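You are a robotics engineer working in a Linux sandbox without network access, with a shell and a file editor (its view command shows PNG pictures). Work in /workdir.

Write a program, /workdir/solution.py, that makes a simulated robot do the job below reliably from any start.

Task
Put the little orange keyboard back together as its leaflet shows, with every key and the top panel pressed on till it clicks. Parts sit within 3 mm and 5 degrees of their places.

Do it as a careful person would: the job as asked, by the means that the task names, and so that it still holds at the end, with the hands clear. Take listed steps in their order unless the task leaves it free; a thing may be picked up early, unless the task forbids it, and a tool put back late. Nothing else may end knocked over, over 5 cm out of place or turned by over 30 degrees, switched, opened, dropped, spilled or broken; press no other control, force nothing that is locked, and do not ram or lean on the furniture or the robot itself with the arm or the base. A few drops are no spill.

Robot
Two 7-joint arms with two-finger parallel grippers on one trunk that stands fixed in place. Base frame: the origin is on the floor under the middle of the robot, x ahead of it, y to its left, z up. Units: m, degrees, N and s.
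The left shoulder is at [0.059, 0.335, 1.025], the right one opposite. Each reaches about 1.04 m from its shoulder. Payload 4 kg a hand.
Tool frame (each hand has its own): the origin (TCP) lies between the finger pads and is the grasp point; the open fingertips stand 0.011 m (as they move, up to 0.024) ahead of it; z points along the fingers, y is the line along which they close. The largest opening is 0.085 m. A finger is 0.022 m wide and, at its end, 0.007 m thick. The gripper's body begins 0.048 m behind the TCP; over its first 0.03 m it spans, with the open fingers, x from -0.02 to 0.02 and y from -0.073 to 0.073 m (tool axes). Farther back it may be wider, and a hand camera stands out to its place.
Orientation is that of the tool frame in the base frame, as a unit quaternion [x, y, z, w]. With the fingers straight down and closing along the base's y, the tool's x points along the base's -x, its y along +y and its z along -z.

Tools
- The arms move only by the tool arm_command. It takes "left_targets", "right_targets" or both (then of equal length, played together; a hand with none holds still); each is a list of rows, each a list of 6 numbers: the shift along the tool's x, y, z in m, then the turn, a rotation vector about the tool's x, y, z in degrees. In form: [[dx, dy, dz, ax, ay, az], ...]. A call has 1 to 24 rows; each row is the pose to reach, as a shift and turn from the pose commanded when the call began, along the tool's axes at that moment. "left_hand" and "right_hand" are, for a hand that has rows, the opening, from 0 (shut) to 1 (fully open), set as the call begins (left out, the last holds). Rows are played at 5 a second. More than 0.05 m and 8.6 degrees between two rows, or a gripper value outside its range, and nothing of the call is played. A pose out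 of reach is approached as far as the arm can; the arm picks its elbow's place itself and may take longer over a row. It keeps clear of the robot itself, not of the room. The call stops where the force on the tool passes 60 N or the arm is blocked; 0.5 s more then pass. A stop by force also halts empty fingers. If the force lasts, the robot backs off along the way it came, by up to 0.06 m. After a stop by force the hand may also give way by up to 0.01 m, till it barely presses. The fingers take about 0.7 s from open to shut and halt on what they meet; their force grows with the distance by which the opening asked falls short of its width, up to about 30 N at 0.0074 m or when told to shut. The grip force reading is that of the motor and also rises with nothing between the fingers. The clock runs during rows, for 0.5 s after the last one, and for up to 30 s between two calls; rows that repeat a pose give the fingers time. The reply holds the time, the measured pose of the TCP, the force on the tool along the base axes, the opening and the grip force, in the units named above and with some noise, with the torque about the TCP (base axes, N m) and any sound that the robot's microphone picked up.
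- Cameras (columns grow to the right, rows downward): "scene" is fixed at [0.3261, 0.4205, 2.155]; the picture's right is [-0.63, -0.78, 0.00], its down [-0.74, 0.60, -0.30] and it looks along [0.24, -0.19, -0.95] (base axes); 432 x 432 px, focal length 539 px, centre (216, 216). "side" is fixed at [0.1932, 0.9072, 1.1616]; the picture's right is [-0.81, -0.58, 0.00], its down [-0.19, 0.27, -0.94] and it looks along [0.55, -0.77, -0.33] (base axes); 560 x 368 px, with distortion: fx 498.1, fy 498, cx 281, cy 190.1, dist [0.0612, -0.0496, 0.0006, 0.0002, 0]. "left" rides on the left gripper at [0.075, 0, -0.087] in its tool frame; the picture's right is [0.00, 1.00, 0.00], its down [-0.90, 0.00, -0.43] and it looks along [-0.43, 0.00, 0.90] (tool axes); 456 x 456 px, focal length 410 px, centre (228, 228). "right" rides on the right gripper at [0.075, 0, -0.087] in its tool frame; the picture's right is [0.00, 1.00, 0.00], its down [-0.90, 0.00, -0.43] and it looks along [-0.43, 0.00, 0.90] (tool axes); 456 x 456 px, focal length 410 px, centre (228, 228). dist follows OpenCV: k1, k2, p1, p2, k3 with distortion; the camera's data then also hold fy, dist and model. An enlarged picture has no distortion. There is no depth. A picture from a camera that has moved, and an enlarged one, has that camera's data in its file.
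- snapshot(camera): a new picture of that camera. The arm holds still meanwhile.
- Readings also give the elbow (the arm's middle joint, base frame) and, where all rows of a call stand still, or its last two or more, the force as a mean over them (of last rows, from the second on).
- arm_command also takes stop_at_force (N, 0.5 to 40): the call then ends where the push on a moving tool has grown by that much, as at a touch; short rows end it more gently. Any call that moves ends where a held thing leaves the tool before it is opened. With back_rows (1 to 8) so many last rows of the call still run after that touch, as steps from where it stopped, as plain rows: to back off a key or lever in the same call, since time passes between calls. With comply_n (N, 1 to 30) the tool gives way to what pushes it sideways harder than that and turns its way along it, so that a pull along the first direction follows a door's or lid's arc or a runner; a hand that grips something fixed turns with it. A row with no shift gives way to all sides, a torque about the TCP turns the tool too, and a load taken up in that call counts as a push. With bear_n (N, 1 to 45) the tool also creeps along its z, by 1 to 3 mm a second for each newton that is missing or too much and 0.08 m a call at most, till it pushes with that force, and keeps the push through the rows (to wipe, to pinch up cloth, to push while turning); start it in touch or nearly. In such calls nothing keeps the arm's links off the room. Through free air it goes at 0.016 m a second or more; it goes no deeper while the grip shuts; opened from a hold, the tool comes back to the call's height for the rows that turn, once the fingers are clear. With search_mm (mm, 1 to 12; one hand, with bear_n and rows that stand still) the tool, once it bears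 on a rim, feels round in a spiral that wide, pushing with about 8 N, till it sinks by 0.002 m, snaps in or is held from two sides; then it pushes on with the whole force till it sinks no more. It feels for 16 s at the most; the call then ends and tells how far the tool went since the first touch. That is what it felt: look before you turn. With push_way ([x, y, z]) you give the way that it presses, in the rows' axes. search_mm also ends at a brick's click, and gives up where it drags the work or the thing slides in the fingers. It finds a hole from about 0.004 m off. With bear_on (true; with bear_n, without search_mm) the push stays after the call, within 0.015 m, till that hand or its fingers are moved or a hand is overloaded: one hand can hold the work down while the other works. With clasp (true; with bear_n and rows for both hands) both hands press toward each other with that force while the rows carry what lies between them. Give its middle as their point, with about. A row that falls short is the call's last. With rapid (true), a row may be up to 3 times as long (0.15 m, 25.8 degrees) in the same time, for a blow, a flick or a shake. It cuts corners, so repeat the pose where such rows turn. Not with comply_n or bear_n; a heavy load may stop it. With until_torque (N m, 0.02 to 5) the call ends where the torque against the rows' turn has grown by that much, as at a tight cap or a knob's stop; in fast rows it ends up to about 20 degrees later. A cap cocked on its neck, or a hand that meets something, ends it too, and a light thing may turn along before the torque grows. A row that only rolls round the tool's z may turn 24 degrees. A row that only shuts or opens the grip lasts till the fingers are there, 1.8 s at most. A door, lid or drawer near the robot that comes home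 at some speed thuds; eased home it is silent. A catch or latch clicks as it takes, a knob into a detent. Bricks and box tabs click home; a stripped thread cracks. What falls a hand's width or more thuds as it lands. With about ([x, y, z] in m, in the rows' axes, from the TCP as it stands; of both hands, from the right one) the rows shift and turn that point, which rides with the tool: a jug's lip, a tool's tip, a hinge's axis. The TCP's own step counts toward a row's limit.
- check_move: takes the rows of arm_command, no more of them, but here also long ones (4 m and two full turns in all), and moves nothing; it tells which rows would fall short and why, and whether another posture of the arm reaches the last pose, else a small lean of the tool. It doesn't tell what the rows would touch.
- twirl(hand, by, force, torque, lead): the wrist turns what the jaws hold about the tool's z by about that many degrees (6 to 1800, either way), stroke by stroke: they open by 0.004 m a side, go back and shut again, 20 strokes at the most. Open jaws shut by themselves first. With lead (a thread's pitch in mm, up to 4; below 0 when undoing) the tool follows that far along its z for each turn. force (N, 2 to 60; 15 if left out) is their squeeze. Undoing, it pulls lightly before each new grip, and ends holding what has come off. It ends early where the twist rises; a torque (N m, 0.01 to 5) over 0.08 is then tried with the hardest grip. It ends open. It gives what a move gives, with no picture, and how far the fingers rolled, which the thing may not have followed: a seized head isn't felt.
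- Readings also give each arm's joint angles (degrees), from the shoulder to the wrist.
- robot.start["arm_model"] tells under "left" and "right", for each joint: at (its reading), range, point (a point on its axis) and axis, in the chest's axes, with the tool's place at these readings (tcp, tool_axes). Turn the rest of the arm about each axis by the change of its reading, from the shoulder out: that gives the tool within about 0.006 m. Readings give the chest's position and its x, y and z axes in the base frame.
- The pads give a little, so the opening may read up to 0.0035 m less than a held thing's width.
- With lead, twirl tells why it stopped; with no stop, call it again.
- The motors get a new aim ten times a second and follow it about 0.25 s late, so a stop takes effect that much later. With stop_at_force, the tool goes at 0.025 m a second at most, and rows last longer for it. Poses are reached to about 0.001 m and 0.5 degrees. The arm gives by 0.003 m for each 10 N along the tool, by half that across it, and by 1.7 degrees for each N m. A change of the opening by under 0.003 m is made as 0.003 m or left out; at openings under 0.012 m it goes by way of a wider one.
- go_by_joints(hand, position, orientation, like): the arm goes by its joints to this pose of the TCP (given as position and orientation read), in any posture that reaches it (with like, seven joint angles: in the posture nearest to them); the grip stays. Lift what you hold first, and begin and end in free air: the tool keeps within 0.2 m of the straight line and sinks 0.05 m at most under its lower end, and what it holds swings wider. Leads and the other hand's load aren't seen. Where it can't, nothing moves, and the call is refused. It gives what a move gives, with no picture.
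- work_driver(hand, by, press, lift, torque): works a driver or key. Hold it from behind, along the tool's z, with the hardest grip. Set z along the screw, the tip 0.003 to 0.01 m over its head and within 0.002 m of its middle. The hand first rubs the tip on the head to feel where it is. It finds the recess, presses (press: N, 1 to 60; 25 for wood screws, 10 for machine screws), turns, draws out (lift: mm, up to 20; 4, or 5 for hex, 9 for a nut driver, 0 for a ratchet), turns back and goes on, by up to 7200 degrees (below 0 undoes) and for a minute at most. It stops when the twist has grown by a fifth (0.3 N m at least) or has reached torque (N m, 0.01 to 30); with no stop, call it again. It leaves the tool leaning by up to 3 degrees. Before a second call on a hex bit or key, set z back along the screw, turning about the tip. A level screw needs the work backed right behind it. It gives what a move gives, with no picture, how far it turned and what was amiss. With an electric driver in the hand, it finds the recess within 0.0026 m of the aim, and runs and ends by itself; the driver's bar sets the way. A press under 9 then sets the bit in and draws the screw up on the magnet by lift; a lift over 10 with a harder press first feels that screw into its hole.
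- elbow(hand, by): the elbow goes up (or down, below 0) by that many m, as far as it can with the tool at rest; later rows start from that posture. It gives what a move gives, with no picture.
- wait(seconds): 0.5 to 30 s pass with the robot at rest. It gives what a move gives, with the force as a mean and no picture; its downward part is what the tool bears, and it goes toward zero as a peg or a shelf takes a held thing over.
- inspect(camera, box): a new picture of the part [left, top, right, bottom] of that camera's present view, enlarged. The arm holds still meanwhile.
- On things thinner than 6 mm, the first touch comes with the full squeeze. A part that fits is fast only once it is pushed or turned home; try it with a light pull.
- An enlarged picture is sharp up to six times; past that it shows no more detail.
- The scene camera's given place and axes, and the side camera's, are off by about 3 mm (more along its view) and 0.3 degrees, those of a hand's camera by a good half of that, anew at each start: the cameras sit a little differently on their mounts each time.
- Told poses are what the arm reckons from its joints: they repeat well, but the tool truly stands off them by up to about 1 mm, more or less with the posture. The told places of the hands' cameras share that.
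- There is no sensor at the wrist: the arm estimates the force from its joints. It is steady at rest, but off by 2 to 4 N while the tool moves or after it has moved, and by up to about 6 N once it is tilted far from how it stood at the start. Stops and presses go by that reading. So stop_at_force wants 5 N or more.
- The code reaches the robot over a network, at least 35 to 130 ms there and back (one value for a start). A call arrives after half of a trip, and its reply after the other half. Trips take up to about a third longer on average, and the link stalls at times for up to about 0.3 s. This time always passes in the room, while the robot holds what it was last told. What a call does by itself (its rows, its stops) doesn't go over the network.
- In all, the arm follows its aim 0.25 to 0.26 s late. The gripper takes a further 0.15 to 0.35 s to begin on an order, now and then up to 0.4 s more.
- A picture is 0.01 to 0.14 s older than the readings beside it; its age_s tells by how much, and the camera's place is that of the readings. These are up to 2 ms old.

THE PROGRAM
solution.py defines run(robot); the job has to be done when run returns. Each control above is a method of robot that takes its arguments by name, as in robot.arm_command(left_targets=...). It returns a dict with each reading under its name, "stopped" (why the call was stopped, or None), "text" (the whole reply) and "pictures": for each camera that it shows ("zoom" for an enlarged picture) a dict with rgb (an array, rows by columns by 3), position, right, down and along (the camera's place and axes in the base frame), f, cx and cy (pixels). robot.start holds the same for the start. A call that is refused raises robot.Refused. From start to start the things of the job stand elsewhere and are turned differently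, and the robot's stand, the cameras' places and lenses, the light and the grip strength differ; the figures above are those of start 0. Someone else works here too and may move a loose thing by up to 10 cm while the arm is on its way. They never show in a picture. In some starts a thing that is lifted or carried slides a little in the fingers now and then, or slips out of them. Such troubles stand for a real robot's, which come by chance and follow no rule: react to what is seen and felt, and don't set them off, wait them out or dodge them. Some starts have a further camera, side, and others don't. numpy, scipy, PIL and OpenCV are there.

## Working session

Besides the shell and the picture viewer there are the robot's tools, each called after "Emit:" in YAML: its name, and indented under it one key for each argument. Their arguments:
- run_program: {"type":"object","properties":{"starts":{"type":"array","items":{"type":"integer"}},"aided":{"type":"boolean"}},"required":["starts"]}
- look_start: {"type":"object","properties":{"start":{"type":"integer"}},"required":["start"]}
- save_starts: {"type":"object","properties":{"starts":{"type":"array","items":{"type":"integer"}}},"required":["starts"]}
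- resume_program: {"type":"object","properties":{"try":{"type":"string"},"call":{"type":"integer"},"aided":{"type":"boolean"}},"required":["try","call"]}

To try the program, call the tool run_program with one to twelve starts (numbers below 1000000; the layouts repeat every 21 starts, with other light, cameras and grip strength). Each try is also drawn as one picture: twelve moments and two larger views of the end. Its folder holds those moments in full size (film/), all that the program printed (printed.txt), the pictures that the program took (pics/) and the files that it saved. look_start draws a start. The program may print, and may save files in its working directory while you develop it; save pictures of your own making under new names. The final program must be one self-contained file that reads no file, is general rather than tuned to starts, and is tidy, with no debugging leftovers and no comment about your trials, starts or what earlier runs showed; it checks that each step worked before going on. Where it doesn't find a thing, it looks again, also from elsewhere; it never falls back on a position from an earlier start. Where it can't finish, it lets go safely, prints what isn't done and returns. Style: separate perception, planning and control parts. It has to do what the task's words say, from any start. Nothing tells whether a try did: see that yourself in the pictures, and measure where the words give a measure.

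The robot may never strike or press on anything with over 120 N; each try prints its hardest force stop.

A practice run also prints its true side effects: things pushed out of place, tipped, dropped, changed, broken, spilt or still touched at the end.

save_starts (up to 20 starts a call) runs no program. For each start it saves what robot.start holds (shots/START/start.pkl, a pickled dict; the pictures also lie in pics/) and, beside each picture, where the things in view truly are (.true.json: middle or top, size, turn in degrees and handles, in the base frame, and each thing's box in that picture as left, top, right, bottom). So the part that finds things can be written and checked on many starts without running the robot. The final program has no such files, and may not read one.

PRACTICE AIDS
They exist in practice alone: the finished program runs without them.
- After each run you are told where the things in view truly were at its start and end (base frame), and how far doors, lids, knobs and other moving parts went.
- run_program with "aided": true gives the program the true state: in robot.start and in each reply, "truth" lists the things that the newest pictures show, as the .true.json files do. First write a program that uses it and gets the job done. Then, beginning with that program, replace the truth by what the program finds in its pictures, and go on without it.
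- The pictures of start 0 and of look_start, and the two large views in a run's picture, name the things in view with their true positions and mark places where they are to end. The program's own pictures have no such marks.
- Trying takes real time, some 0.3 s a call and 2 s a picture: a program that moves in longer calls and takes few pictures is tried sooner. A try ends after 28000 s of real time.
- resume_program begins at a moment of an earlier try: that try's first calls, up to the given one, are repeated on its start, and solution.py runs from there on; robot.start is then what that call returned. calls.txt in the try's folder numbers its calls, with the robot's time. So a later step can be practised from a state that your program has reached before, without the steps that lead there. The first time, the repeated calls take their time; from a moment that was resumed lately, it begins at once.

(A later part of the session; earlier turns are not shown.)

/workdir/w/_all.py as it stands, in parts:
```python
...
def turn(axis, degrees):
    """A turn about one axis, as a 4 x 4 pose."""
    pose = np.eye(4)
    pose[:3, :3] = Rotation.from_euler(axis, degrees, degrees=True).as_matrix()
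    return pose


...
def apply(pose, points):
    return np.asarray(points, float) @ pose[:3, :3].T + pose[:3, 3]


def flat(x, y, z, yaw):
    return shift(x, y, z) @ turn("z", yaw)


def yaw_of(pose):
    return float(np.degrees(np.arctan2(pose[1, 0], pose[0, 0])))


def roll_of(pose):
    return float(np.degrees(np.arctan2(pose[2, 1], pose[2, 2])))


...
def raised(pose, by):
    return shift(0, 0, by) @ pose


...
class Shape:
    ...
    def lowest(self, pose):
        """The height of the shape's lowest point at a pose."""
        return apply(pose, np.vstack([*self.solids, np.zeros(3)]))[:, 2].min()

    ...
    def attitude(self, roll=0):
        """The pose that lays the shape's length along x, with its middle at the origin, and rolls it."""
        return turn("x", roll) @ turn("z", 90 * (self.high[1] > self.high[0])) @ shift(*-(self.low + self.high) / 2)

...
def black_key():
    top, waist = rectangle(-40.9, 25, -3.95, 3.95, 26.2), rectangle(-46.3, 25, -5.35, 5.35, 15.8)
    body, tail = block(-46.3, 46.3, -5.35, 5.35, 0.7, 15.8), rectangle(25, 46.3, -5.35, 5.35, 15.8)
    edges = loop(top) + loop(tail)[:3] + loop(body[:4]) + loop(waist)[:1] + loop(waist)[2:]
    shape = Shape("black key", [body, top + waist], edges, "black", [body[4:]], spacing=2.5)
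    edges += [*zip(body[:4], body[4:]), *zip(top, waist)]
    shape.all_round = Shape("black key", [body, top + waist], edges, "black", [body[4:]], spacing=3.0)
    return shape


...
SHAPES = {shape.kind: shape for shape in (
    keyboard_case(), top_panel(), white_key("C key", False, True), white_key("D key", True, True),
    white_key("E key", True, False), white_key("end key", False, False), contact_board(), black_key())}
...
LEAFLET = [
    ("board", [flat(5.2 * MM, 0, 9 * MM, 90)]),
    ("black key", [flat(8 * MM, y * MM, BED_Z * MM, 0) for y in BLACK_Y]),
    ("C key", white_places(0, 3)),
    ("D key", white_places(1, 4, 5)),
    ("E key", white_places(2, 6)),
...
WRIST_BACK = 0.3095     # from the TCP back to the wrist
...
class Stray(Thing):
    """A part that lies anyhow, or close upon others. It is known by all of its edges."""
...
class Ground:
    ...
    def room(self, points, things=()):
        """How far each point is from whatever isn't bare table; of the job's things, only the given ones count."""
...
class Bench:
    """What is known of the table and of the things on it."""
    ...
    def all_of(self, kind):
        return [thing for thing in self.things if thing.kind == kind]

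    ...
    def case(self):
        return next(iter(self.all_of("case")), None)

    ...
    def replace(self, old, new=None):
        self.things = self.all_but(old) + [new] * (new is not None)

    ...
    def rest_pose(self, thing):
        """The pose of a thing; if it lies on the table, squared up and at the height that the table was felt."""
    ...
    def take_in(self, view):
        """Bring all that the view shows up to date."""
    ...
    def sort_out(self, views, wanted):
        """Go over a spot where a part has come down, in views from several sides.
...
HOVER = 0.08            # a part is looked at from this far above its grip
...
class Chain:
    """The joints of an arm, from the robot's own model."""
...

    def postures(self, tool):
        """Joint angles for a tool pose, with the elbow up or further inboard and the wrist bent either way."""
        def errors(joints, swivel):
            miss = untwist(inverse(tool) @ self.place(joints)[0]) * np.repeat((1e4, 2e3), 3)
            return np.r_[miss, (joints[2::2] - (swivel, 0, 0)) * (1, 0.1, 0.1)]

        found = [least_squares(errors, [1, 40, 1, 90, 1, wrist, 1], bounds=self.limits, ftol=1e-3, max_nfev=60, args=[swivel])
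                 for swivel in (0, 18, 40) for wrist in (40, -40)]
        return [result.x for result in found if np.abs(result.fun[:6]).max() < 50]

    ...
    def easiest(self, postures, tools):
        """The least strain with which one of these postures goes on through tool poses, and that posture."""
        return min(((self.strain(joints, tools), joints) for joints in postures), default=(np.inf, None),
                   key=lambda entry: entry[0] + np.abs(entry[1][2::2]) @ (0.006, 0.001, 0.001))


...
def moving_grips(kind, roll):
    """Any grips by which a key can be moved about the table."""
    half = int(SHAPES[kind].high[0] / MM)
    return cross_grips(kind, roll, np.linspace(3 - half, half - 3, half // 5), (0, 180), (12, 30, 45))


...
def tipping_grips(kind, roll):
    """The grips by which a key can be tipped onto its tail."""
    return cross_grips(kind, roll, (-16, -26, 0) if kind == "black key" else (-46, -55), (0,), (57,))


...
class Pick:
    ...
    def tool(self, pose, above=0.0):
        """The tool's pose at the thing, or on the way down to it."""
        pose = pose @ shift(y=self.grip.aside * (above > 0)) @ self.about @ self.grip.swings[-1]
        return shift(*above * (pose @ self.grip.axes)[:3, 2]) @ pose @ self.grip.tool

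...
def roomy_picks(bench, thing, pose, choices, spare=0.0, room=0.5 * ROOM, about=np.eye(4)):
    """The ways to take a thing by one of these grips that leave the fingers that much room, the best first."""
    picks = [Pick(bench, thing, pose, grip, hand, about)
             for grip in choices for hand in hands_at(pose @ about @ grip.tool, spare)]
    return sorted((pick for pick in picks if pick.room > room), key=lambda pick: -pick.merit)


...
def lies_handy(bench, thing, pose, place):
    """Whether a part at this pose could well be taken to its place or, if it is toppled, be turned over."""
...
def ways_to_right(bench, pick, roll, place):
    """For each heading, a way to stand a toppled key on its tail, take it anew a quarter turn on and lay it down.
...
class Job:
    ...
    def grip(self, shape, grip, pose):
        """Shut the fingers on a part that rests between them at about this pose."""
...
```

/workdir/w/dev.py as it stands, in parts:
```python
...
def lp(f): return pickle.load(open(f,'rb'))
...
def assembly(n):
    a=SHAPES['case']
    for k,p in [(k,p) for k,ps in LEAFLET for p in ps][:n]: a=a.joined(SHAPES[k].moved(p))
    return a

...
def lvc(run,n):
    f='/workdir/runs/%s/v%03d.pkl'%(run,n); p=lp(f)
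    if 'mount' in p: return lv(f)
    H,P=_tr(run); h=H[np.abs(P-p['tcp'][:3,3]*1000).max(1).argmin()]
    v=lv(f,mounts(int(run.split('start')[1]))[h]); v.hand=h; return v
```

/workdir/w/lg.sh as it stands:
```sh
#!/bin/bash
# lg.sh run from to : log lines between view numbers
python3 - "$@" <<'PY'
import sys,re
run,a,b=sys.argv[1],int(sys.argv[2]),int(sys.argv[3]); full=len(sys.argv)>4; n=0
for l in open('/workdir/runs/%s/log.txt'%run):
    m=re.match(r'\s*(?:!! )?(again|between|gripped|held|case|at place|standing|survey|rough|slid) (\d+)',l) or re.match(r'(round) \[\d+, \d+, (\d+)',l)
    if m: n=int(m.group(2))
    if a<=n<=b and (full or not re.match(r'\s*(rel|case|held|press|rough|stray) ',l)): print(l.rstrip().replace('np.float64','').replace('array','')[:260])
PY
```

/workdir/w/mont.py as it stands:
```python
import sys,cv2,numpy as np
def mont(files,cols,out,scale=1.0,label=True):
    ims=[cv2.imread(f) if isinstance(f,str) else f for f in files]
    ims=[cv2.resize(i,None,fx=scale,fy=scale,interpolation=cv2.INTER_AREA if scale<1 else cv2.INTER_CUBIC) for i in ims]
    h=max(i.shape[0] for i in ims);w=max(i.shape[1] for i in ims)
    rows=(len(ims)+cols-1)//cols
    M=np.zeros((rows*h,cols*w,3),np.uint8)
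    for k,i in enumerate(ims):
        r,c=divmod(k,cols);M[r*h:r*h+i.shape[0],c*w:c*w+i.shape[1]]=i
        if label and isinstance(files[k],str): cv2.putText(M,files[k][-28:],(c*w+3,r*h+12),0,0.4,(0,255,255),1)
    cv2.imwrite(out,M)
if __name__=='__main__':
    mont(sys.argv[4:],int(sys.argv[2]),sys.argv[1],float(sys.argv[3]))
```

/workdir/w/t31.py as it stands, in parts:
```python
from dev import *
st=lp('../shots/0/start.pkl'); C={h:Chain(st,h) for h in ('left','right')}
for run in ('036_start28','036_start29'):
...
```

View /workdir/w/a.png

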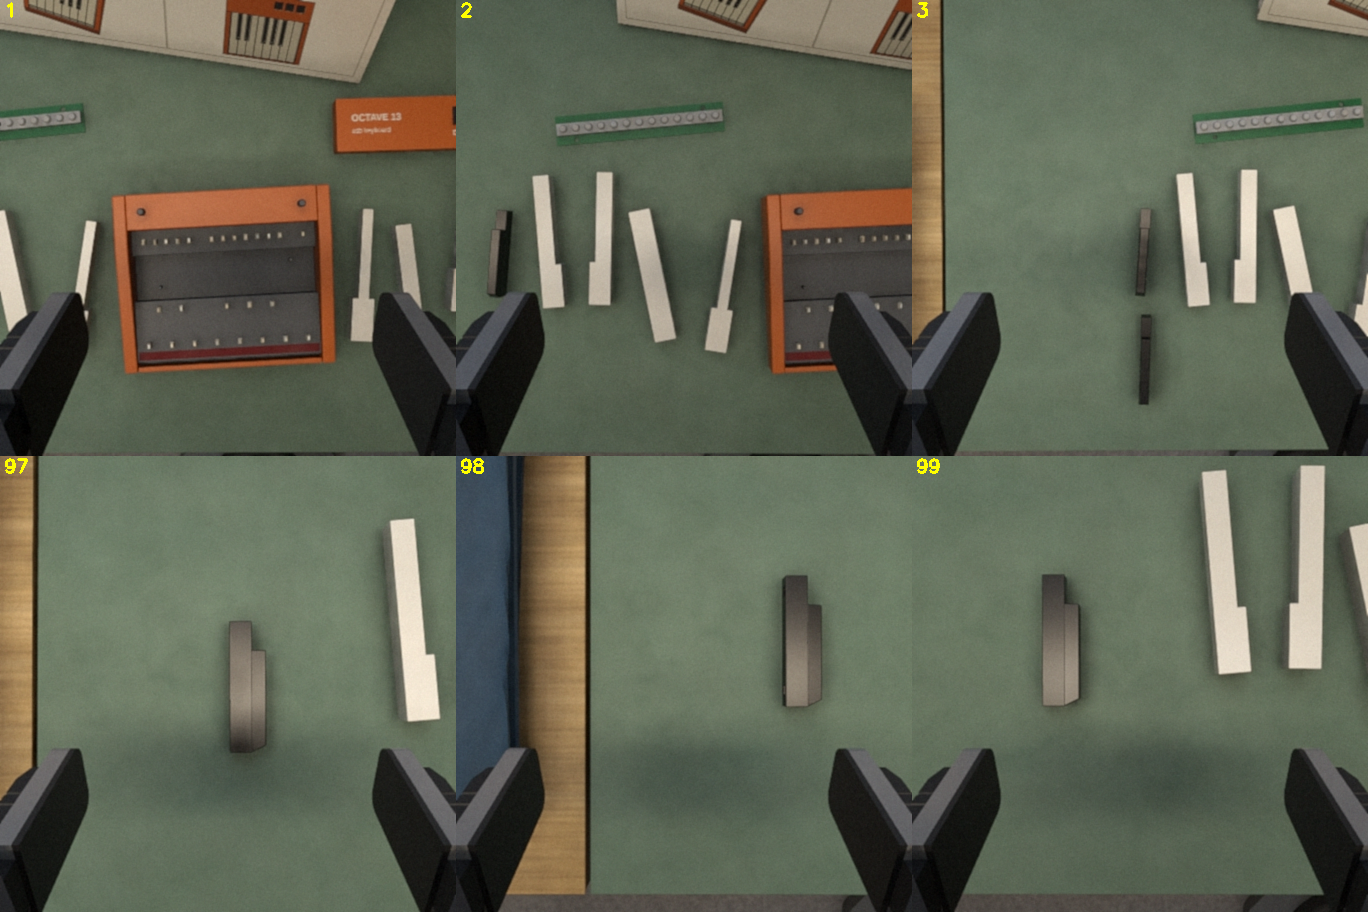

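```bash
cd /workdir/w; cat > t32.py <<'E'
from dev import *
st=lp('../shots/0/start.pkl'); C={h:Chain(st,h) for h in ('left','right')}
run='036_start25'
b=Bench(); b.table_z=.74
for n in (1,2,3,4,5,6): b.take_in(lvc(run,n))
for t in b.all_of('board')+b.all_of('black key'): b.replace(t)
b.assembly=assembly(5); b.case.shape=b.assembly
place=dict(LEAFLET)['black key'][-1]
for y in (493,513,553,450):
    s=Stray(SHAPES['black key'].all_round,flat(.68,y/1000,.7455,0)@turn('x',90)); b.things.append(s)
    pose=b.rest_pose(s); roll=90
    picks=roomy_picks(b,s,pose,tipping_grips(s.kind,roll))
    print(y,len(picks),[(p.hand,round(p.room*1000,1)) for p in picks[:3]])
    for pick in picks[:1]:
        ch=C[pick.hand]; post=ch.postures(pick.tool(pose,HOVER)); print(' postures',len(post), 'wrist',apply(pick.tool(pose),(0,0,-WRIST_BACK)))
        for pick.goal,second,laid,pick.onward in ways_to_right(b,pick,roll,place):
            e=ch.easiest(post,[pick.tool(pose),*pick.onward]); print('  ',pick.goal[:2,3],round(yaw_of(pick.goal@pick.grip.tool)),laid[:2,3],round(yaw_of(laid)),round(e[0],2),e[1].round())
    b.things.pop()
E
OMP_NUM_THREADS=1 python3 t32.py
```

```text
493 18 [('left', np.float64(6.6)), ('left', np.float64(6.6)), ('left', np.float64(9.6))]
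 postures 6 wrist [0.41 0.48 0.93]
   [0.57 0.41] 45 [0.68 0.5 ] 0 2.72 [-24.  46.  -0. 120.  29. -44.  -8.]
   [0.55 0.41] 25 [0.68 0.5 ] 0 2.43 [-24.  46.  -0. 120.  29. -44.  -8.]
   [0.55 0.39] 65 [0.68 0.5 ] 0 2.64 [-24.  46.  -0. 120.  29. -44.  -8.]
   [0.54 0.47] 0 [0.68 0.5 ] 0 3.41 [-24.  46.  -0. 120.  29. -44.  -8.]
   [0.63 0.51] -45 [0.68 0.5 ] 0 6.4 [-11.  47.  18. 121.  35. -51. -22.]
   [0.57 0.41] 135 [0.68 0.5 ] 0 5.74 [-11.  47.  18. 121.  35. -51. -22.]
   [0.57 0.41] 45 [0.68 0.5 ] 0 2.72 [-24.  46.  -0. 120.  29. -44.  -8.]
   [0.55 0.41] 25 [0.68 0.5 ] 0 2.43 [-24.  46.  -0. 120.  29. -44.  -8.]
   [0.55 0.39] 65 [0.68 0.5 ] 0 2.64 [-24.  46.  -0. 120.  29. -44.  -8.]
   [0.54 0.47] 0 [0.68 0.5 ] 0 3.41 [-24.  46.  -0. 120.  29. -44.  -8.]
   [0.63 0.51] -45 [0.68 0.5 ] 0 6.4 [-11.  47.  18. 121.  35. -51. -22.]
   [0.57 0.41] 135 [0.68 0.5 ] 0 5.74 [-11.  47.  18. 121.  35. -51. -22.]
513 18 [('left', np.float64(6.6)), ('left', np.float64(6.6)), ('left', np.float64(9.6))]
 postures 6 wrist [0.41 0.5  0.93]
   [0.57 0.41] 45 [0.68 0.52] 0 2.74 [  1.  53.  40. 120.  42. -62. -39.]
   [0.55 0.41] 25 [0.68 0.52] 0 2.85 [-26.  46.  -0. 119.  32. -44.  -9.]
   [0.55 0.39] 65 [0.68 0.52] 0 3.06 [-26.  46.  -0. 119.  32. -44.  -9.]
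   [0.54 0.47] 0 [0.68 0.52] 0 3.81 [-26.  46.  -0. 119.  32. -44.  -9.]
   [0.53 0.36] 90 [0.68 0.52] 0 3.46 [-26.  46.  -0. 119.  32. -44.  -9.]
   [0.63 0.53] -45 [0.68 0.52] 0 6.62 [-14.  47.  18. 119.  38. -51. -23.]
   [0.57 0.41] 135 [0.68 0.52] 0 6.27 [  1.  53.  40. 120.  42. -62. -39.]
   [0.57 0.41] 45 [0.68 0.52] 0 2.74 [  1.  53.  40. 120.  42. -62. -39.]
   [0.55 0.41] 25 [0.68 0.52] 0 2.85 [-26.  46.  -0. 119.  32. -44.  -9.]
   [0.55 0.39] 65 [0.68 0.52] 0 3.06 [-26.  46.  -0. 119.  32. -44.  -9.]
   [0.54 0.47] 0 [0.68 0.52] 0 3.81 [-26.  46.  -0. 119.  32. -44.  -9.]
   [0.53 0.36] 90 [0.68 0.52] 0 3.46 [-26.  46.  -0. 119.  32. -44.  -9.]
   [0.63 0.53] -45 [0.68 0.52] 0 6.62 [-14.  47.  18. 119.  38. -51. -23.]
   [0.57 0.41] 135 [0.68 0.52] 0 6.27 [  1.  53.  40. 120.  42. -62. -39.]
553 18 [('left', np.float64(6.6)), ('left', np.float64(6.6)), ('left', np.float64(9.6))]
 postures 6 wrist [0.41 0.54 0.93]
   [0.57 0.41] 45 [0.68 0.54] 0 2.73 [ -4.  53.  40. 116.  47. -63. -41.]
   [0.55 0.41] 25 [0.68 0.54] 0 2.85 [ -4.  53.  40. 116.  47. -63. -41.]
   [0.55 0.39] 65 [0.68 0.54] 0 3.29 [-32.  47.  -0. 115.  40. -42. -14.]
   [0.54 0.47] 0 [0.68 0.54] 0 2.75 [ -4.  53.  40. 116.  47. -63. -41.]
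   [0.53 0.36] 90 [0.68 0.54] 0 3.81 [-32.  47.  -0. 115.  40. -42. -14.]
   [0.63 0.55] -45 [0.68 0.54] 0 5.84 [-32.  47.  -0. 115.  40. -42. -14.]
   [0.57 0.41] 135 [0.68 0.54] 0 5.2 [ -4.  53.  40. 116.  47. -63. -41.]
   [0.57 0.41] 45 [0.68 0.54] 0 2.73 [ -4.  53.  40. 116.  47. -63. -41.]
   [0.55 0.41] 25 [0.68 0.54] 0 2.85 [ -4.  53.  40. 116.  47. -63. -41.]
   [0.55 0.39] 65 [0.68 0.54] 0 3.29 [-32.  47.  -0. 115.  40. -42. -14.]
   [0.54 0.47] 0 [0.68 0.54] 0 2.75 [ -4.  53.  40. 116.  47. -63. -41.]
   [0.53 0.36] 90 [0.68 0.54] 0 3.81 [-32.  47.  -0. 115.  40. -42. -14.]
   [0.63 0.55] -45 [0.68 0.54] 0 5.84 [-32.  47.  -0. 115.  40. -42. -14.]
   [0.57 0.41] 135 [0.68 0.54] 0 5.2 [ -4.  53.  40. 116.  47. -63. -41.]
450 0 []
```

```bash
cd /workdir/w; nproc; cat > t33.py <<'E'
from dev import *
import multiprocessing as mp
st=lp('../shots/0/start.pkl'); C={h:Chain(st,h) for h in ('left','right')}
run='036_start25'
b=Bench(); b.table_z=.74
for n in (1,2,3,4,5,6): b.take_in(lvc(run,n))
for t in b.all_of('board')+b.all_of('black key'): b.replace(t)
b.assembly=assembly(5); b.case.shape=b.assembly
def one(a):
    kind,roll,x,y,yaw=a
    place=dict(LEAFLET)[kind][-1]; sh=SHAPES[kind]
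    P=flat(x,y,0,yaw)@sh.attitude(roll); P=raised(P,.74-sh.lowest(P))
    s=Stray(sh.all_round,P)
    if b.ground.room(apply(P,sh.points),b.things).min()<0.012: return None
    b.things.append(s)
    try:
        if not lies_handy(b,s,P,place): return None
        pick=roomy_picks(b,s,P,tipping_grips(kind,roll))[0]; ch=C[pick.hand]; post=ch.postures(pick.tool(P,HOVER)); best=9
        for pick.goal,second,laid,pick.onward in ways_to_right(b,pick,roll,place):
            best=min(best,ch.easiest(post,[pick.tool(P),*pick.onward])[0])
            if best<1.6: break
        print(a,pick.hand,'wrist',apply(pick.tool(P),(0,0,-WRIST_BACK))[:2],round(best,2),flush=True)
    finally: b.things.pop()
A=[('black key',r,x,y,yaw) for r in (90,270) for x in (.56,.62,.70,.78,.84) for y in (-.45,-.38,-.3,-.2,.2,.3,.4,.48,.55) for yaw in (0,30,-30,60,-60)]
with mp.Pool(2) as p: p.map(one,A,4)
E
time OMP_NUM_THREADS=1 timeout 560 python3 t33.py | sort -k2,2 -k9 > /tmp/t33.txt; wc -l /tmp/t33.txt; cat /tmp/t33.txt | cut -c14-
```

```text
2
192 /tmp/t33.txt
 90, 0.56, -0.3, -30) right wrist [ 0.32 -0.16] 0.77
 270, 0.56, -0.3, -30) right wrist [ 0.32 -0.16] 1.25
 90, 0.56, -0.38, 30) right wrist [ 0.32 -0.52] 0.5
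 270, 0.56, -0.38, 30) right wrist [ 0.32 -0.52] 1.66
 90, 0.56, -0.45, 30) right wrist [ 0.32 -0.59] 1.39
 270, 0.56, -0.45, 30) right wrist [ 0.32 -0.59] 1.65
 90, 0.62, -0.45, 0) right wrist [ 0.35 -0.45] 0.78
 270, 0.62, -0.45, 0) right wrist [ 0.35 -0.45] 1.62
 90, 0.62, -0.3, -30) right wrist [ 0.38 -0.16] 0.85
 270, 0.62, -0.3, -30) right wrist [ 0.38 -0.16] 1.66
 270, 0.62, -0.38, -30) right wrist [ 0.38 -0.24] 1.39
 90, 0.62, -0.38, -30) right wrist [ 0.38 -0.24] 1.54
 90, 0.62, -0.3, 30) right wrist [ 0.38 -0.44] 1.34
 270, 0.62, -0.3, 30) right wrist [ 0.38 -0.44] 2.45
 90, 0.62, -0.38, 30) right wrist [ 0.38 -0.52] 0.76
 270, 0.62, -0.38, 30) right wrist [ 0.38 -0.52] 2.41
 270, 0.56, -0.3, -60) right wrist [ 0.42 -0.06] 2.55
 90, 0.56, -0.3, -60) right wrist [ 0.42 -0.06] 2.74
 90, 0.56, -0.38, -60) right wrist [ 0.42 -0.14] 2.81
 270, 0.56, -0.38, -60) right wrist [ 0.42 -0.14] 2.87
 270, 0.56, -0.3, 60) right wrist [ 0.42 -0.54] 1.8
 90, 0.56, -0.38, 60) right wrist [ 0.42 -0.62] 0.89
 270, 0.56, -0.38, 60) right wrist [ 0.42 -0.62] 1.8
 90, 0.7, -0.3, 0) right wrist [ 0.43 -0.3 ] 0.5
 270, 0.7, -0.3, 0) right wrist [ 0.43 -0.3 ] 0.69
 270, 0.7, -0.38, 0) right wrist [ 0.43 -0.38] 0.5
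 90, 0.7, -0.38, 0) right wrist [ 0.43 -0.38] 1.19
 90, 0.7, -0.45, 0) right wrist [ 0.43 -0.45] 0.99
 270, 0.7, -0.45, 0) right wrist [ 0.43 -0.45] 1.08
 90, 0.7, -0.3, -30) right wrist [ 0.46 -0.16] 1.6
 270, 0.7, -0.3, -30) right wrist [ 0.46 -0.16] 2.03
 90, 0.7, -0.38, -30) right wrist [ 0.46 -0.24] 1.36
 270, 0.7, -0.38, -30) right wrist [ 0.46 -0.24] 3.12
 90, 0.7, -0.45, -30) right wrist [ 0.46 -0.31] 1.3
 270, 0.7, -0.45, -30) right wrist [ 0.46 -0.31] 2.84
 270, 0.7, -0.3, 30) right wrist [ 0.46 -0.44] 2.37
 90, 0.7, -0.3, 30) right wrist [ 0.46 -0.44] 2.45
 90, 0.7, -0.38, 30) right wrist [ 0.46 -0.52] 1.3
 270, 0.7, -0.38, 30) right wrist [ 0.46 -0.52] 1.75
 270, 0.62, -0.3, -60) right wrist [ 0.48 -0.06] 0.61
 270, 0.62, -0.38, -60) right wrist [ 0.48 -0.14] 0.5
 90, 0.62, -0.38, -60) right wrist [ 0.48 -0.14] 1.18
 270, 0.62, -0.3, 60) right wrist [ 0.48 -0.54] 1.59
 270, 0.62, -0.38, 60) right wrist [ 0.48 -0.62] 1.43
 90, 0.62, -0.38, 60) right wrist [ 0.48 -0.62] 1.45
 270, 0.78, -0.3, 0) right wrist [ 0.51 -0.3 ] 0.55
 90, 0.78, -0.3, 0) right wrist [ 0.51 -0.3 ] 1.17
 90, 0.78, -0.38, 0) right wrist [ 0.51 -0.38] 0.5
 270, 0.78, -0.38, 0) right wrist [ 0.51 -0.38] 0.73
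 270, 0.78, -0.45, 0) right wrist [ 0.51 -0.45] 1.65
 90, 0.78, -0.45, 0) right wrist [ 0.51 -0.45] 1.72
 270, 0.78, -0.3, -30) right wrist [ 0.54 -0.16] 0.5
 90, 0.78, -0.3, -30) right wrist [ 0.54 -0.16] 0.55
 90, 0.78, -0.38, -30) right wrist [ 0.54 -0.24] 1.35
 270, 0.78, -0.38, -30) right wrist [ 0.54 -0.24] 3.3
 270, 0.78, -0.45, -30) right wrist [ 0.54 -0.31] 1.36
 90, 0.78, -0.45, -30) right wrist [ 0.54 -0.31] 1.36
 270, 0.78, -0.3, 30) right wrist [ 0.54 -0.44] 1.73
 90, 0.78, -0.38, 30) right wrist [ 0.54 -0.52] 1.19
 270, 0.78, -0.38, 30) right wrist [ 0.54 -0.52] 1.29
 90, 0.78, -0.45, 30) right wrist [ 0.54 -0.59] 1.42
 270, 0.78, -0.45, 30) right wrist [ 0.54 -0.59] 1.46
 270, 0.7, -0.3, -60) right wrist [ 0.56 -0.06] 0.64
 90, 0.7, -0.38, -60) right wrist [ 0.56 -0.14] 1.08
 270, 0.7, -0.38, -60) right wrist [ 0.56 -0.14] 1.54
 270, 0.7, -0.45, -60) right wrist [ 0.56 -0.21] 1.5
 90, 0.7, -0.45, -60) right wrist [ 0.56 -0.21] 1.58
 270, 0.7, -0.3, 60) right wrist [ 0.56 -0.54] 1.04
 270, 0.7, -0.38, 60) right wrist [ 0.56 -0.62] 1.31
 90, 0.7, -0.38, 60) right wrist [ 0.56 -0.62] 1.52
 270, 0.84, -0.3, 0) right wrist [ 0.57 -0.3 ] 0.5
 90, 0.84, -0.3, 0) right wrist [ 0.57 -0.3 ] 0.5
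 90, 0.84, -0.38, 0) right wrist [ 0.57 -0.38] 0.5
 270, 0.84, -0.38, 0) right wrist [ 0.57 -0.38] 1.39
 90, 0.84, -0.45, 0) right wrist [ 0.57 -0.45] 1.29
 270, 0.84, -0.45, 0) right wrist [ 0.57 -0.45] 1.72
 270, 0.84, -0.3, -30) right wrist [ 0.6  -0.16] 0.5
 90, 0.84, -0.3, -30) right wrist [ 0.6  -0.16] 1.61
 90, 0.84, -0.38, -30) right wrist [ 0.6  -0.24] 1.29
 270, 0.84, -0.38, -30) right wrist [ 0.6  -0.24] 1.39
 90, 0.84, -0.45, -30) right wrist [ 0.6  -0.31] 1.83
 270, 0.84, -0.45, -30) right wrist [ 0.6  -0.31] 3.51
 270, 0.84, -0.3, 30) right wrist [ 0.6  -0.44] 1.26
 90, 0.84, -0.38, 30) right wrist [ 0.6  -0.52] 0.98
 270, 0.84, -0.38, 30) right wrist [ 0.6  -0.52] 1.47
 90, 0.84, -0.45, 30) right wrist [ 0.6  -0.59] 1.34
 270, 0.84, -0.45, 30) right wrist [ 0.6  -0.59] 1.49
 270, 0.78, -0.3, -60) right wrist [ 0.64 -0.06] 0.5
 90, 0.78, -0.3, -60) right wrist [ 0.64 -0.06] 1.57
 270, 0.78, -0.38, -60) right wrist [ 0.64 -0.14] 0.5
 90, 0.78, -0.38, -60) right wrist [ 0.64 -0.14] 0.84
 90, 0.78, -0.45, -60) right wrist [ 0.64 -0.21] 1.33
 270, 0.78, -0.3, 60) right wrist [ 0.64 -0.54] 0.94
 90, 0.78, -0.3, 60) right wrist [ 0.64 -0.54] 1.3
 270, 0.78, -0.38, 60) right wrist [ 0.64 -0.62] 1.05
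 90, 0.78, -0.38, 60) right wrist [ 0.64 -0.62] 1.19
 90, 0.78, -0.45, 60) right wrist [ 0.64 -0.69] 1.84
 270, 0.84, -0.38, -60) right wrist [ 0.7  -0.14] 0.5
 90, 0.84, -0.38, -60) right wrist [ 0.7  -0.14] 0.71
 90, 0.84, -0.45, -60) right wrist [ 0.7  -0.21] 1.51
 270, 0.56, 0.55, 0) left wrist [0.29 0.55] 1.33
 90, 0.56, 0.55, 0) left wrist [0.29 0.55] 3.01
 90, 0.56, 0.3, 30) left wrist [0.32 0.16] 1.57
 270, 0.56, 0.4, -30) left wrist [0.32 0.54] 0.58
 90, 0.56, 0.4, -30) left wrist [0.32 0.54] 1.66
 270, 0.56, 0.48, -30) left wrist [0.32 0.62] 1.83
 90, 0.56, 0.48, -30) left wrist [0.32 0.62] 2.03
 270, 0.56, 0.55, -30) left wrist [0.32 0.69] 2.72
 90, 0.56, 0.55, -30) left wrist [0.32 0.69] 2.72
 270, 0.62, 0.48, 0) left wrist [0.35 0.48] 0.5
 90, 0.62, 0.48, 0) left wrist [0.35 0.48] 3.19
 270, 0.62, 0.55, 0) left wrist [0.35 0.55] 0.5
 90, 0.62, 0.55, 0) left wrist [0.35 0.55] 2.74
 270, 0.62, 0.48, 30) left wrist [0.38 0.34] 1.24
 90, 0.62, 0.48, 30) left wrist [0.38 0.34] 1.71
 270, 0.62, 0.55, 30) left wrist [0.38 0.41] 1.24
 90, 0.62, 0.55, 30) left wrist [0.38 0.41] 1.43
 270, 0.62, 0.48, -30) left wrist [0.38 0.62] 1.22
 90, 0.62, 0.48, -30) left wrist [0.38 0.62] 1.66
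 270, 0.62, 0.55, -30) left wrist [0.38 0.69] 2.2
 90, 0.62, 0.55, -30) left wrist [0.38 0.69] 2.29
 90, 0.56, 0.3, 60) left wrist [0.42 0.06] 2.79
 270, 0.56, 0.3, 60) left wrist [0.42 0.06] 2.91
 90, 0.56, 0.4, 60) left wrist [0.42 0.16] 2.9
 270, 0.56, 0.4, 60) left wrist [0.42 0.16] 3.02
 270, 0.56, 0.48, 60) left wrist [0.42 0.24] 2.85
 90, 0.56, 0.48, 60) left wrist [0.42 0.24] 3.19
 270, 0.56, 0.55, 60) left wrist [0.42 0.31] 1.62
 90, 0.56, 0.55, 60) left wrist [0.42 0.31] 3.43
 270, 0.56, 0.3, -60) left wrist [0.42 0.54] 0.5
 90, 0.56, 0.3, -60) left wrist [0.42 0.54] 1.68
 270, 0.56, 0.4, -60) left wrist [0.42 0.64] 1.19
 90, 0.56, 0.4, -60) left wrist [0.42 0.64] 1.85
 270, 0.56, 0.48, -60) left wrist [0.42 0.72] 2.32
 90, 0.56, 0.48, -60) left wrist [0.42 0.72] 2.6
 270, 0.56, 0.55, -60) left wrist [0.42 0.79] 3.33
 90, 0.56, 0.55, -60) left wrist [0.42 0.79] 9
 270, 0.7, 0.48, 0) left wrist [0.43 0.48] 0.89
 90, 0.7, 0.48, 0) left wrist [0.43 0.48] 2.45
 270, 0.7, 0.55, 0) left wrist [0.43 0.55] 1.02
 90, 0.7, 0.55, 0) left wrist [0.43 0.55] 2.41
 270, 0.7, 0.48, 30) left wrist [0.46 0.34] 1.35
 90, 0.7, 0.48, 30) left wrist [0.46 0.34] 1.39
 270, 0.7, 0.55, 30) left wrist [0.46 0.41] 1.41
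 90, 0.7, 0.55, 30) left wrist [0.46 0.41] 2.28
 90, 0.7, 0.48, -30) left wrist [0.46 0.62] 1.04
 270, 0.7, 0.55, -30) left wrist [0.46 0.69] 1.73
 90, 0.7, 0.55, -30) left wrist [0.46 0.69] 1.73
 90, 0.62, 0.48, 60) left wrist [0.48 0.24] 2.86
 270, 0.62, 0.48, 60) left wrist [0.48 0.24] 2.98
 270, 0.62, 0.55, 60) left wrist [0.48 0.31] 2.86
 90, 0.62, 0.55, 60) left wrist [0.48 0.31] 3.45
 90, 0.62, 0.48, -60) left wrist [0.48 0.72] 2.12
 270, 0.62, 0.55, -60) left wrist [0.48 0.79] 3.13
 90, 0.62, 0.55, -60) left wrist [0.48 0.79] 9
 90, 0.78, 0.48, 0) left wrist [0.51 0.48] 2.69
 270, 0.78, 0.48, 0) left wrist [0.51 0.48] 2.75
 90, 0.78, 0.55, 0) left wrist [0.51 0.55] 1.97
 270, 0.78, 0.55, 0) left wrist [0.51 0.55] 3.35
 270, 0.78, 0.55, 30) left wrist [0.54 0.41] 0.81
 90, 0.78, 0.55, 30) left wrist [0.54 0.41] 2.38
 90, 0.78, 0.48, -30) left wrist [0.54 0.62] 1.35
 270, 0.78, 0.55, -30) left wrist [0.54 0.69] 1.57
 90, 0.78, 0.55, -30) left wrist [0.54 0.69] 1.58
 270, 0.7, 0.55, 60) left wrist [0.56 0.31] 3.0
 90, 0.7, 0.55, 60) left wrist [0.56 0.31] 3.22
 270, 0.7, 0.55, -60) left wrist [0.56 0.79] 3.18
 90, 0.7, 0.55, -60) left wrist [0.56 0.79] 9
 90, 0.84, 0.3, 0) left wrist [0.57 0.3 ] 0.5
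 270, 0.84, 0.3, 0) left wrist [0.57 0.3 ] 1.1
 90, 0.84, 0.48, 0) left wrist [0.57 0.48] 2.5
 270, 0.84, 0.48, 0) left wrist [0.57 0.48] 2.98
 90, 0.84, 0.55, 0) left wrist [0.57 0.55] 1.92
 270, 0.84, 0.55, 0) left wrist [0.57 0.55] 3.62
 270, 0.84, 0.3, 30) left wrist [0.6  0.16] 1.03
 90, 0.84, 0.3, 30) left wrist [0.6  0.16] 1.27
 90, 0.84, 0.48, 30) left wrist [0.6  0.34] 3.63
 270, 0.84, 0.55, 30) left wrist [0.6  0.41] 0.98
 90, 0.84, 0.55, 30) left wrist [0.6  0.41] 3.6
 270, 0.84, 0.3, -30) left wrist [0.6  0.44] 1.0
 90, 0.84, 0.3, -30) left wrist [0.6  0.44] 1.13
 270, 0.84, 0.48, -30) left wrist [0.6  0.62] 1.36
 90, 0.84, 0.48, -30) left wrist [0.6  0.62] 1.36
 90, 0.84, 0.55, -30) left wrist [0.6  0.69] 1.61
 270, 0.84, 0.55, -30) left wrist [0.6  0.69] 1.65
 270, 0.78, 0.55, 60) left wrist [0.64 0.31] 3.09
 90, 0.78, 0.55, 60) left wrist [0.64 0.31] 3.11
 270, 0.84, 0.48, 60) left wrist [0.7  0.24] 2.02
 270, 0.84, 0.55, 60) left wrist [0.7  0.31] 3.02
 90, 0.84, 0.55, 60) left wrist [0.7  0.31] 3.23
 270, 0.84, 0.3, -60) left wrist [0.7  0.54] 1.44
 90, 0.84, 0.3, -60) left wrist [0.7  0.54] 1.47
real	6m17.450s
user	11m59.395s
sys	0m0.393s
```

```bash
cd /workdir; bash w/lg.sh 036_start22 52 62; cd w; rm -f a.png; python3 - <<'E'
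from dev import *
ims=[]
for n in (55,56,57):
    v=lvc('036_start22',n); ims.append(cv2.resize(v.rgb[60:400,60:400,::-1].astype(np.uint8),None,fx=1.5,fy=1.5))
mont(ims,3,'/workdir/w/a.png',1.0)
E
```

```text
   again 52 black key ('black key', ([-0.25, -0.25,  0.16, -0.08, -0.01, -0.06]), (1.0))
   between 53 [ 0.36  0.08  0.   -0.18  0.13 -0.06] [ 0.27 -0.2   0.02 -0.4   0.07  0.02] 0.903
   gripped 54 [-0.09  0.13 -0.62  0.05  0.01  0.04] 0.976
   !! forced drop 3 black key 0.960
round [55, 56, 57] black key [720.66  64.24 800.16] [] [('black key', ([845.28, 265.41, 746.42]), ([ 21.31,   0.03, -90.05])), ('black key', ([718.72,  90.58, 767.55]), ([  9.8 ,   0.43, -92.81]))]
TROUBLE forced drop
      posture right inf 0.500 [-5.61 17.58 -0.02 92.09  0.01 70.33  5.59]
      posture left inf 0.500 [ 25.86  39.69   0.4   76.65  15.85  41.58 -35.44]
round [58, 59, 60] black key [718.72  90.58 767.55] [] [('black key', ([844.63, 265.52, 746.08]), ([ 21.47,   0.02, -90.06])), ('black key', ([718.41,  90.74, 766.71]), ([  9.86,   0.45, -92.62]))]
TROUBLE no black key can be taken
```

View /workdir/w/a.png

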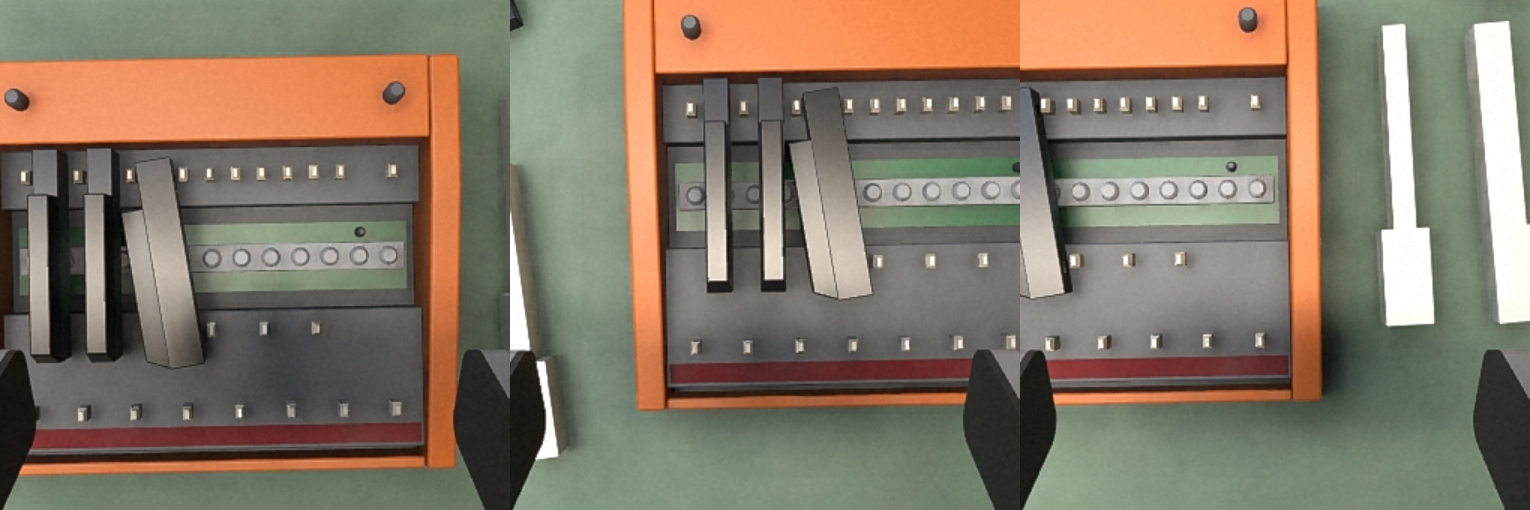

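```bash
cd /workdir/w; grep -n "case" ../runs/036_start22/log.txt | tail -3; cat > t34.py <<'E'
from dev import *
st=lp('../shots/0/start.pkl'); C={h:Chain(st,h) for h in ('left','right')}
run='036_start22'
b=Bench(); b.table_z=.74
for n in (1,2,3,4,5,6): b.take_in(lvc(run,n))
for t in b.all_of('board')+b.all_of('black key'): b.replace(t)
b.assembly=assembly(3); b.case.shape=b.assembly
vs=[lvc(run,n) for n in (58,59,60)]
P=flat(.71841,.09074,.76671,9.86)@turn('y',.45)@turn('x',-92.6)
b.sort_out(vs,[('black key',[P])])
s=b.all_of('black key')[0]; place=dict(LEAFLET)['black key'][2]
print(b.case.pose[:3,3],yaw_of(b.case.pose),s.pose[:3,3],yaw_of(s.pose),roll_of(s.pose))
pickle.dump((b.table_z,b.ground.open,3,[(type(t).__name__,t.kind,t.pose) for t in b.things]),open('bench_036_start22_60.pkl','wb'))
pose=b.rest_pose(s)
for roll in (255,270,285):
    ps=roomy_picks(b,s,pose,moving_grips(s.kind,roll),room=-1)
    for p in sorted(ps,key=lambda p:-p.room)[:6]: print(roll,p.hand,round(p.room*1000,1),p.grip.axes[:3,3]*1000,round(p.grip.width*1000,1),round(p.grip.opening*1000,1),p.tool(pose)[:3,2])
E
OMP_NUM_THREADS=1 python3 t34.py
```

```text
114:   case 49 [ 0.33  0.01  0.28 -0.06 -0.11  0.02] 0.938
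116:   case 50 [-0.35 -0.24 -0.14  0.03  0.24  0.01] 0.935
124:   case 51 [ 0.2  -0.19 -0.04 -0.05  0.03  0.04] 0.933
   rough 058 black key [(np.float64(0.93), 77), (np.float64(0.63), 20), (np.float64(1.0), -315), (np.float64(0.71), -51), (np.float64(0.59), -23), (np.float64(0.59), 13), (np.float64(0.74), -448), (np.float64(0.49), -17)]
   stray black key [718.37  91.02 765.44] ypr [  9.83   0.38 -90.46] 0.931 77.342
[0.71 0.08 0.74] 1.12601189105251 [0.72 0.09 0.77] 9.827437476328 -90.46287537283133
255 left -1.5 [32.25  1.47  8.93] 16.5 21.5 [ 0.45  0.3  -0.84]
255 right -1.5 [32.25  1.47  8.93] 16.5 21.5 [ 0.45  0.3  -0.84]
255 left -2.3 [32.25  1.47  8.93] 16.5 23.5 [ 0.45  0.3  -0.84]
255 right -2.3 [32.25  1.47  8.93] 16.5 23.5 [ 0.45  0.3  -0.84]
255 left -3.0 [-32.25   3.69  14.18] 26.5 31.5 [ 0.45  0.3  -0.84]
255 right -3.0 [-32.25   3.69  14.18] 26.5 31.5 [ 0.45  0.3  -0.84]
270 left -3.1 [32.25  0.25  8.32] 14.8 19.8 [ 0.2   0.03 -0.98]
270 left -3.2 [32.25  0.25  8.32] 14.8 21.8 [ 0.2   0.03 -0.98]
270 left -3.3 [32.25  0.25  8.32] 14.8 19.8 [ 0.69  0.11 -0.71]
270 right -3.3 [32.25  0.25  8.32] 14.8 19.8 [ 0.69  0.11 -0.71]
270 left -3.4 [32.25  0.25  8.32] 14.8 19.8 [ 0.49  0.08 -0.87]
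270 right -3.4 [32.25  0.25  8.32] 14.8 19.8 [ 0.49  0.08 -0.87]
285 left -4.6 [-21.5    1.42  12.94] 26.8 31.8 [ 0.72 -0.07 -0.69]
285 right -4.6 [-21.5    1.42  12.94] 26.8 31.8 [ 0.72 -0.07 -0.69]
285 left -4.6 [32.25  4.98  6.94] 17.0 24.0 [ 0.24 -0.22 -0.94]
285 left -4.7 [-32.25   4.76  11.91] 26.5 31.5 [ 0.53 -0.14 -0.84]
285 right -4.7 [-32.25   4.76  11.91] 26.5 31.5 [ 0.53 -0.14 -0.84]
285 left -4.7 [-32.25   4.8   12.04] 26.8 33.8 [ 0.24 -0.22 -0.94]
```

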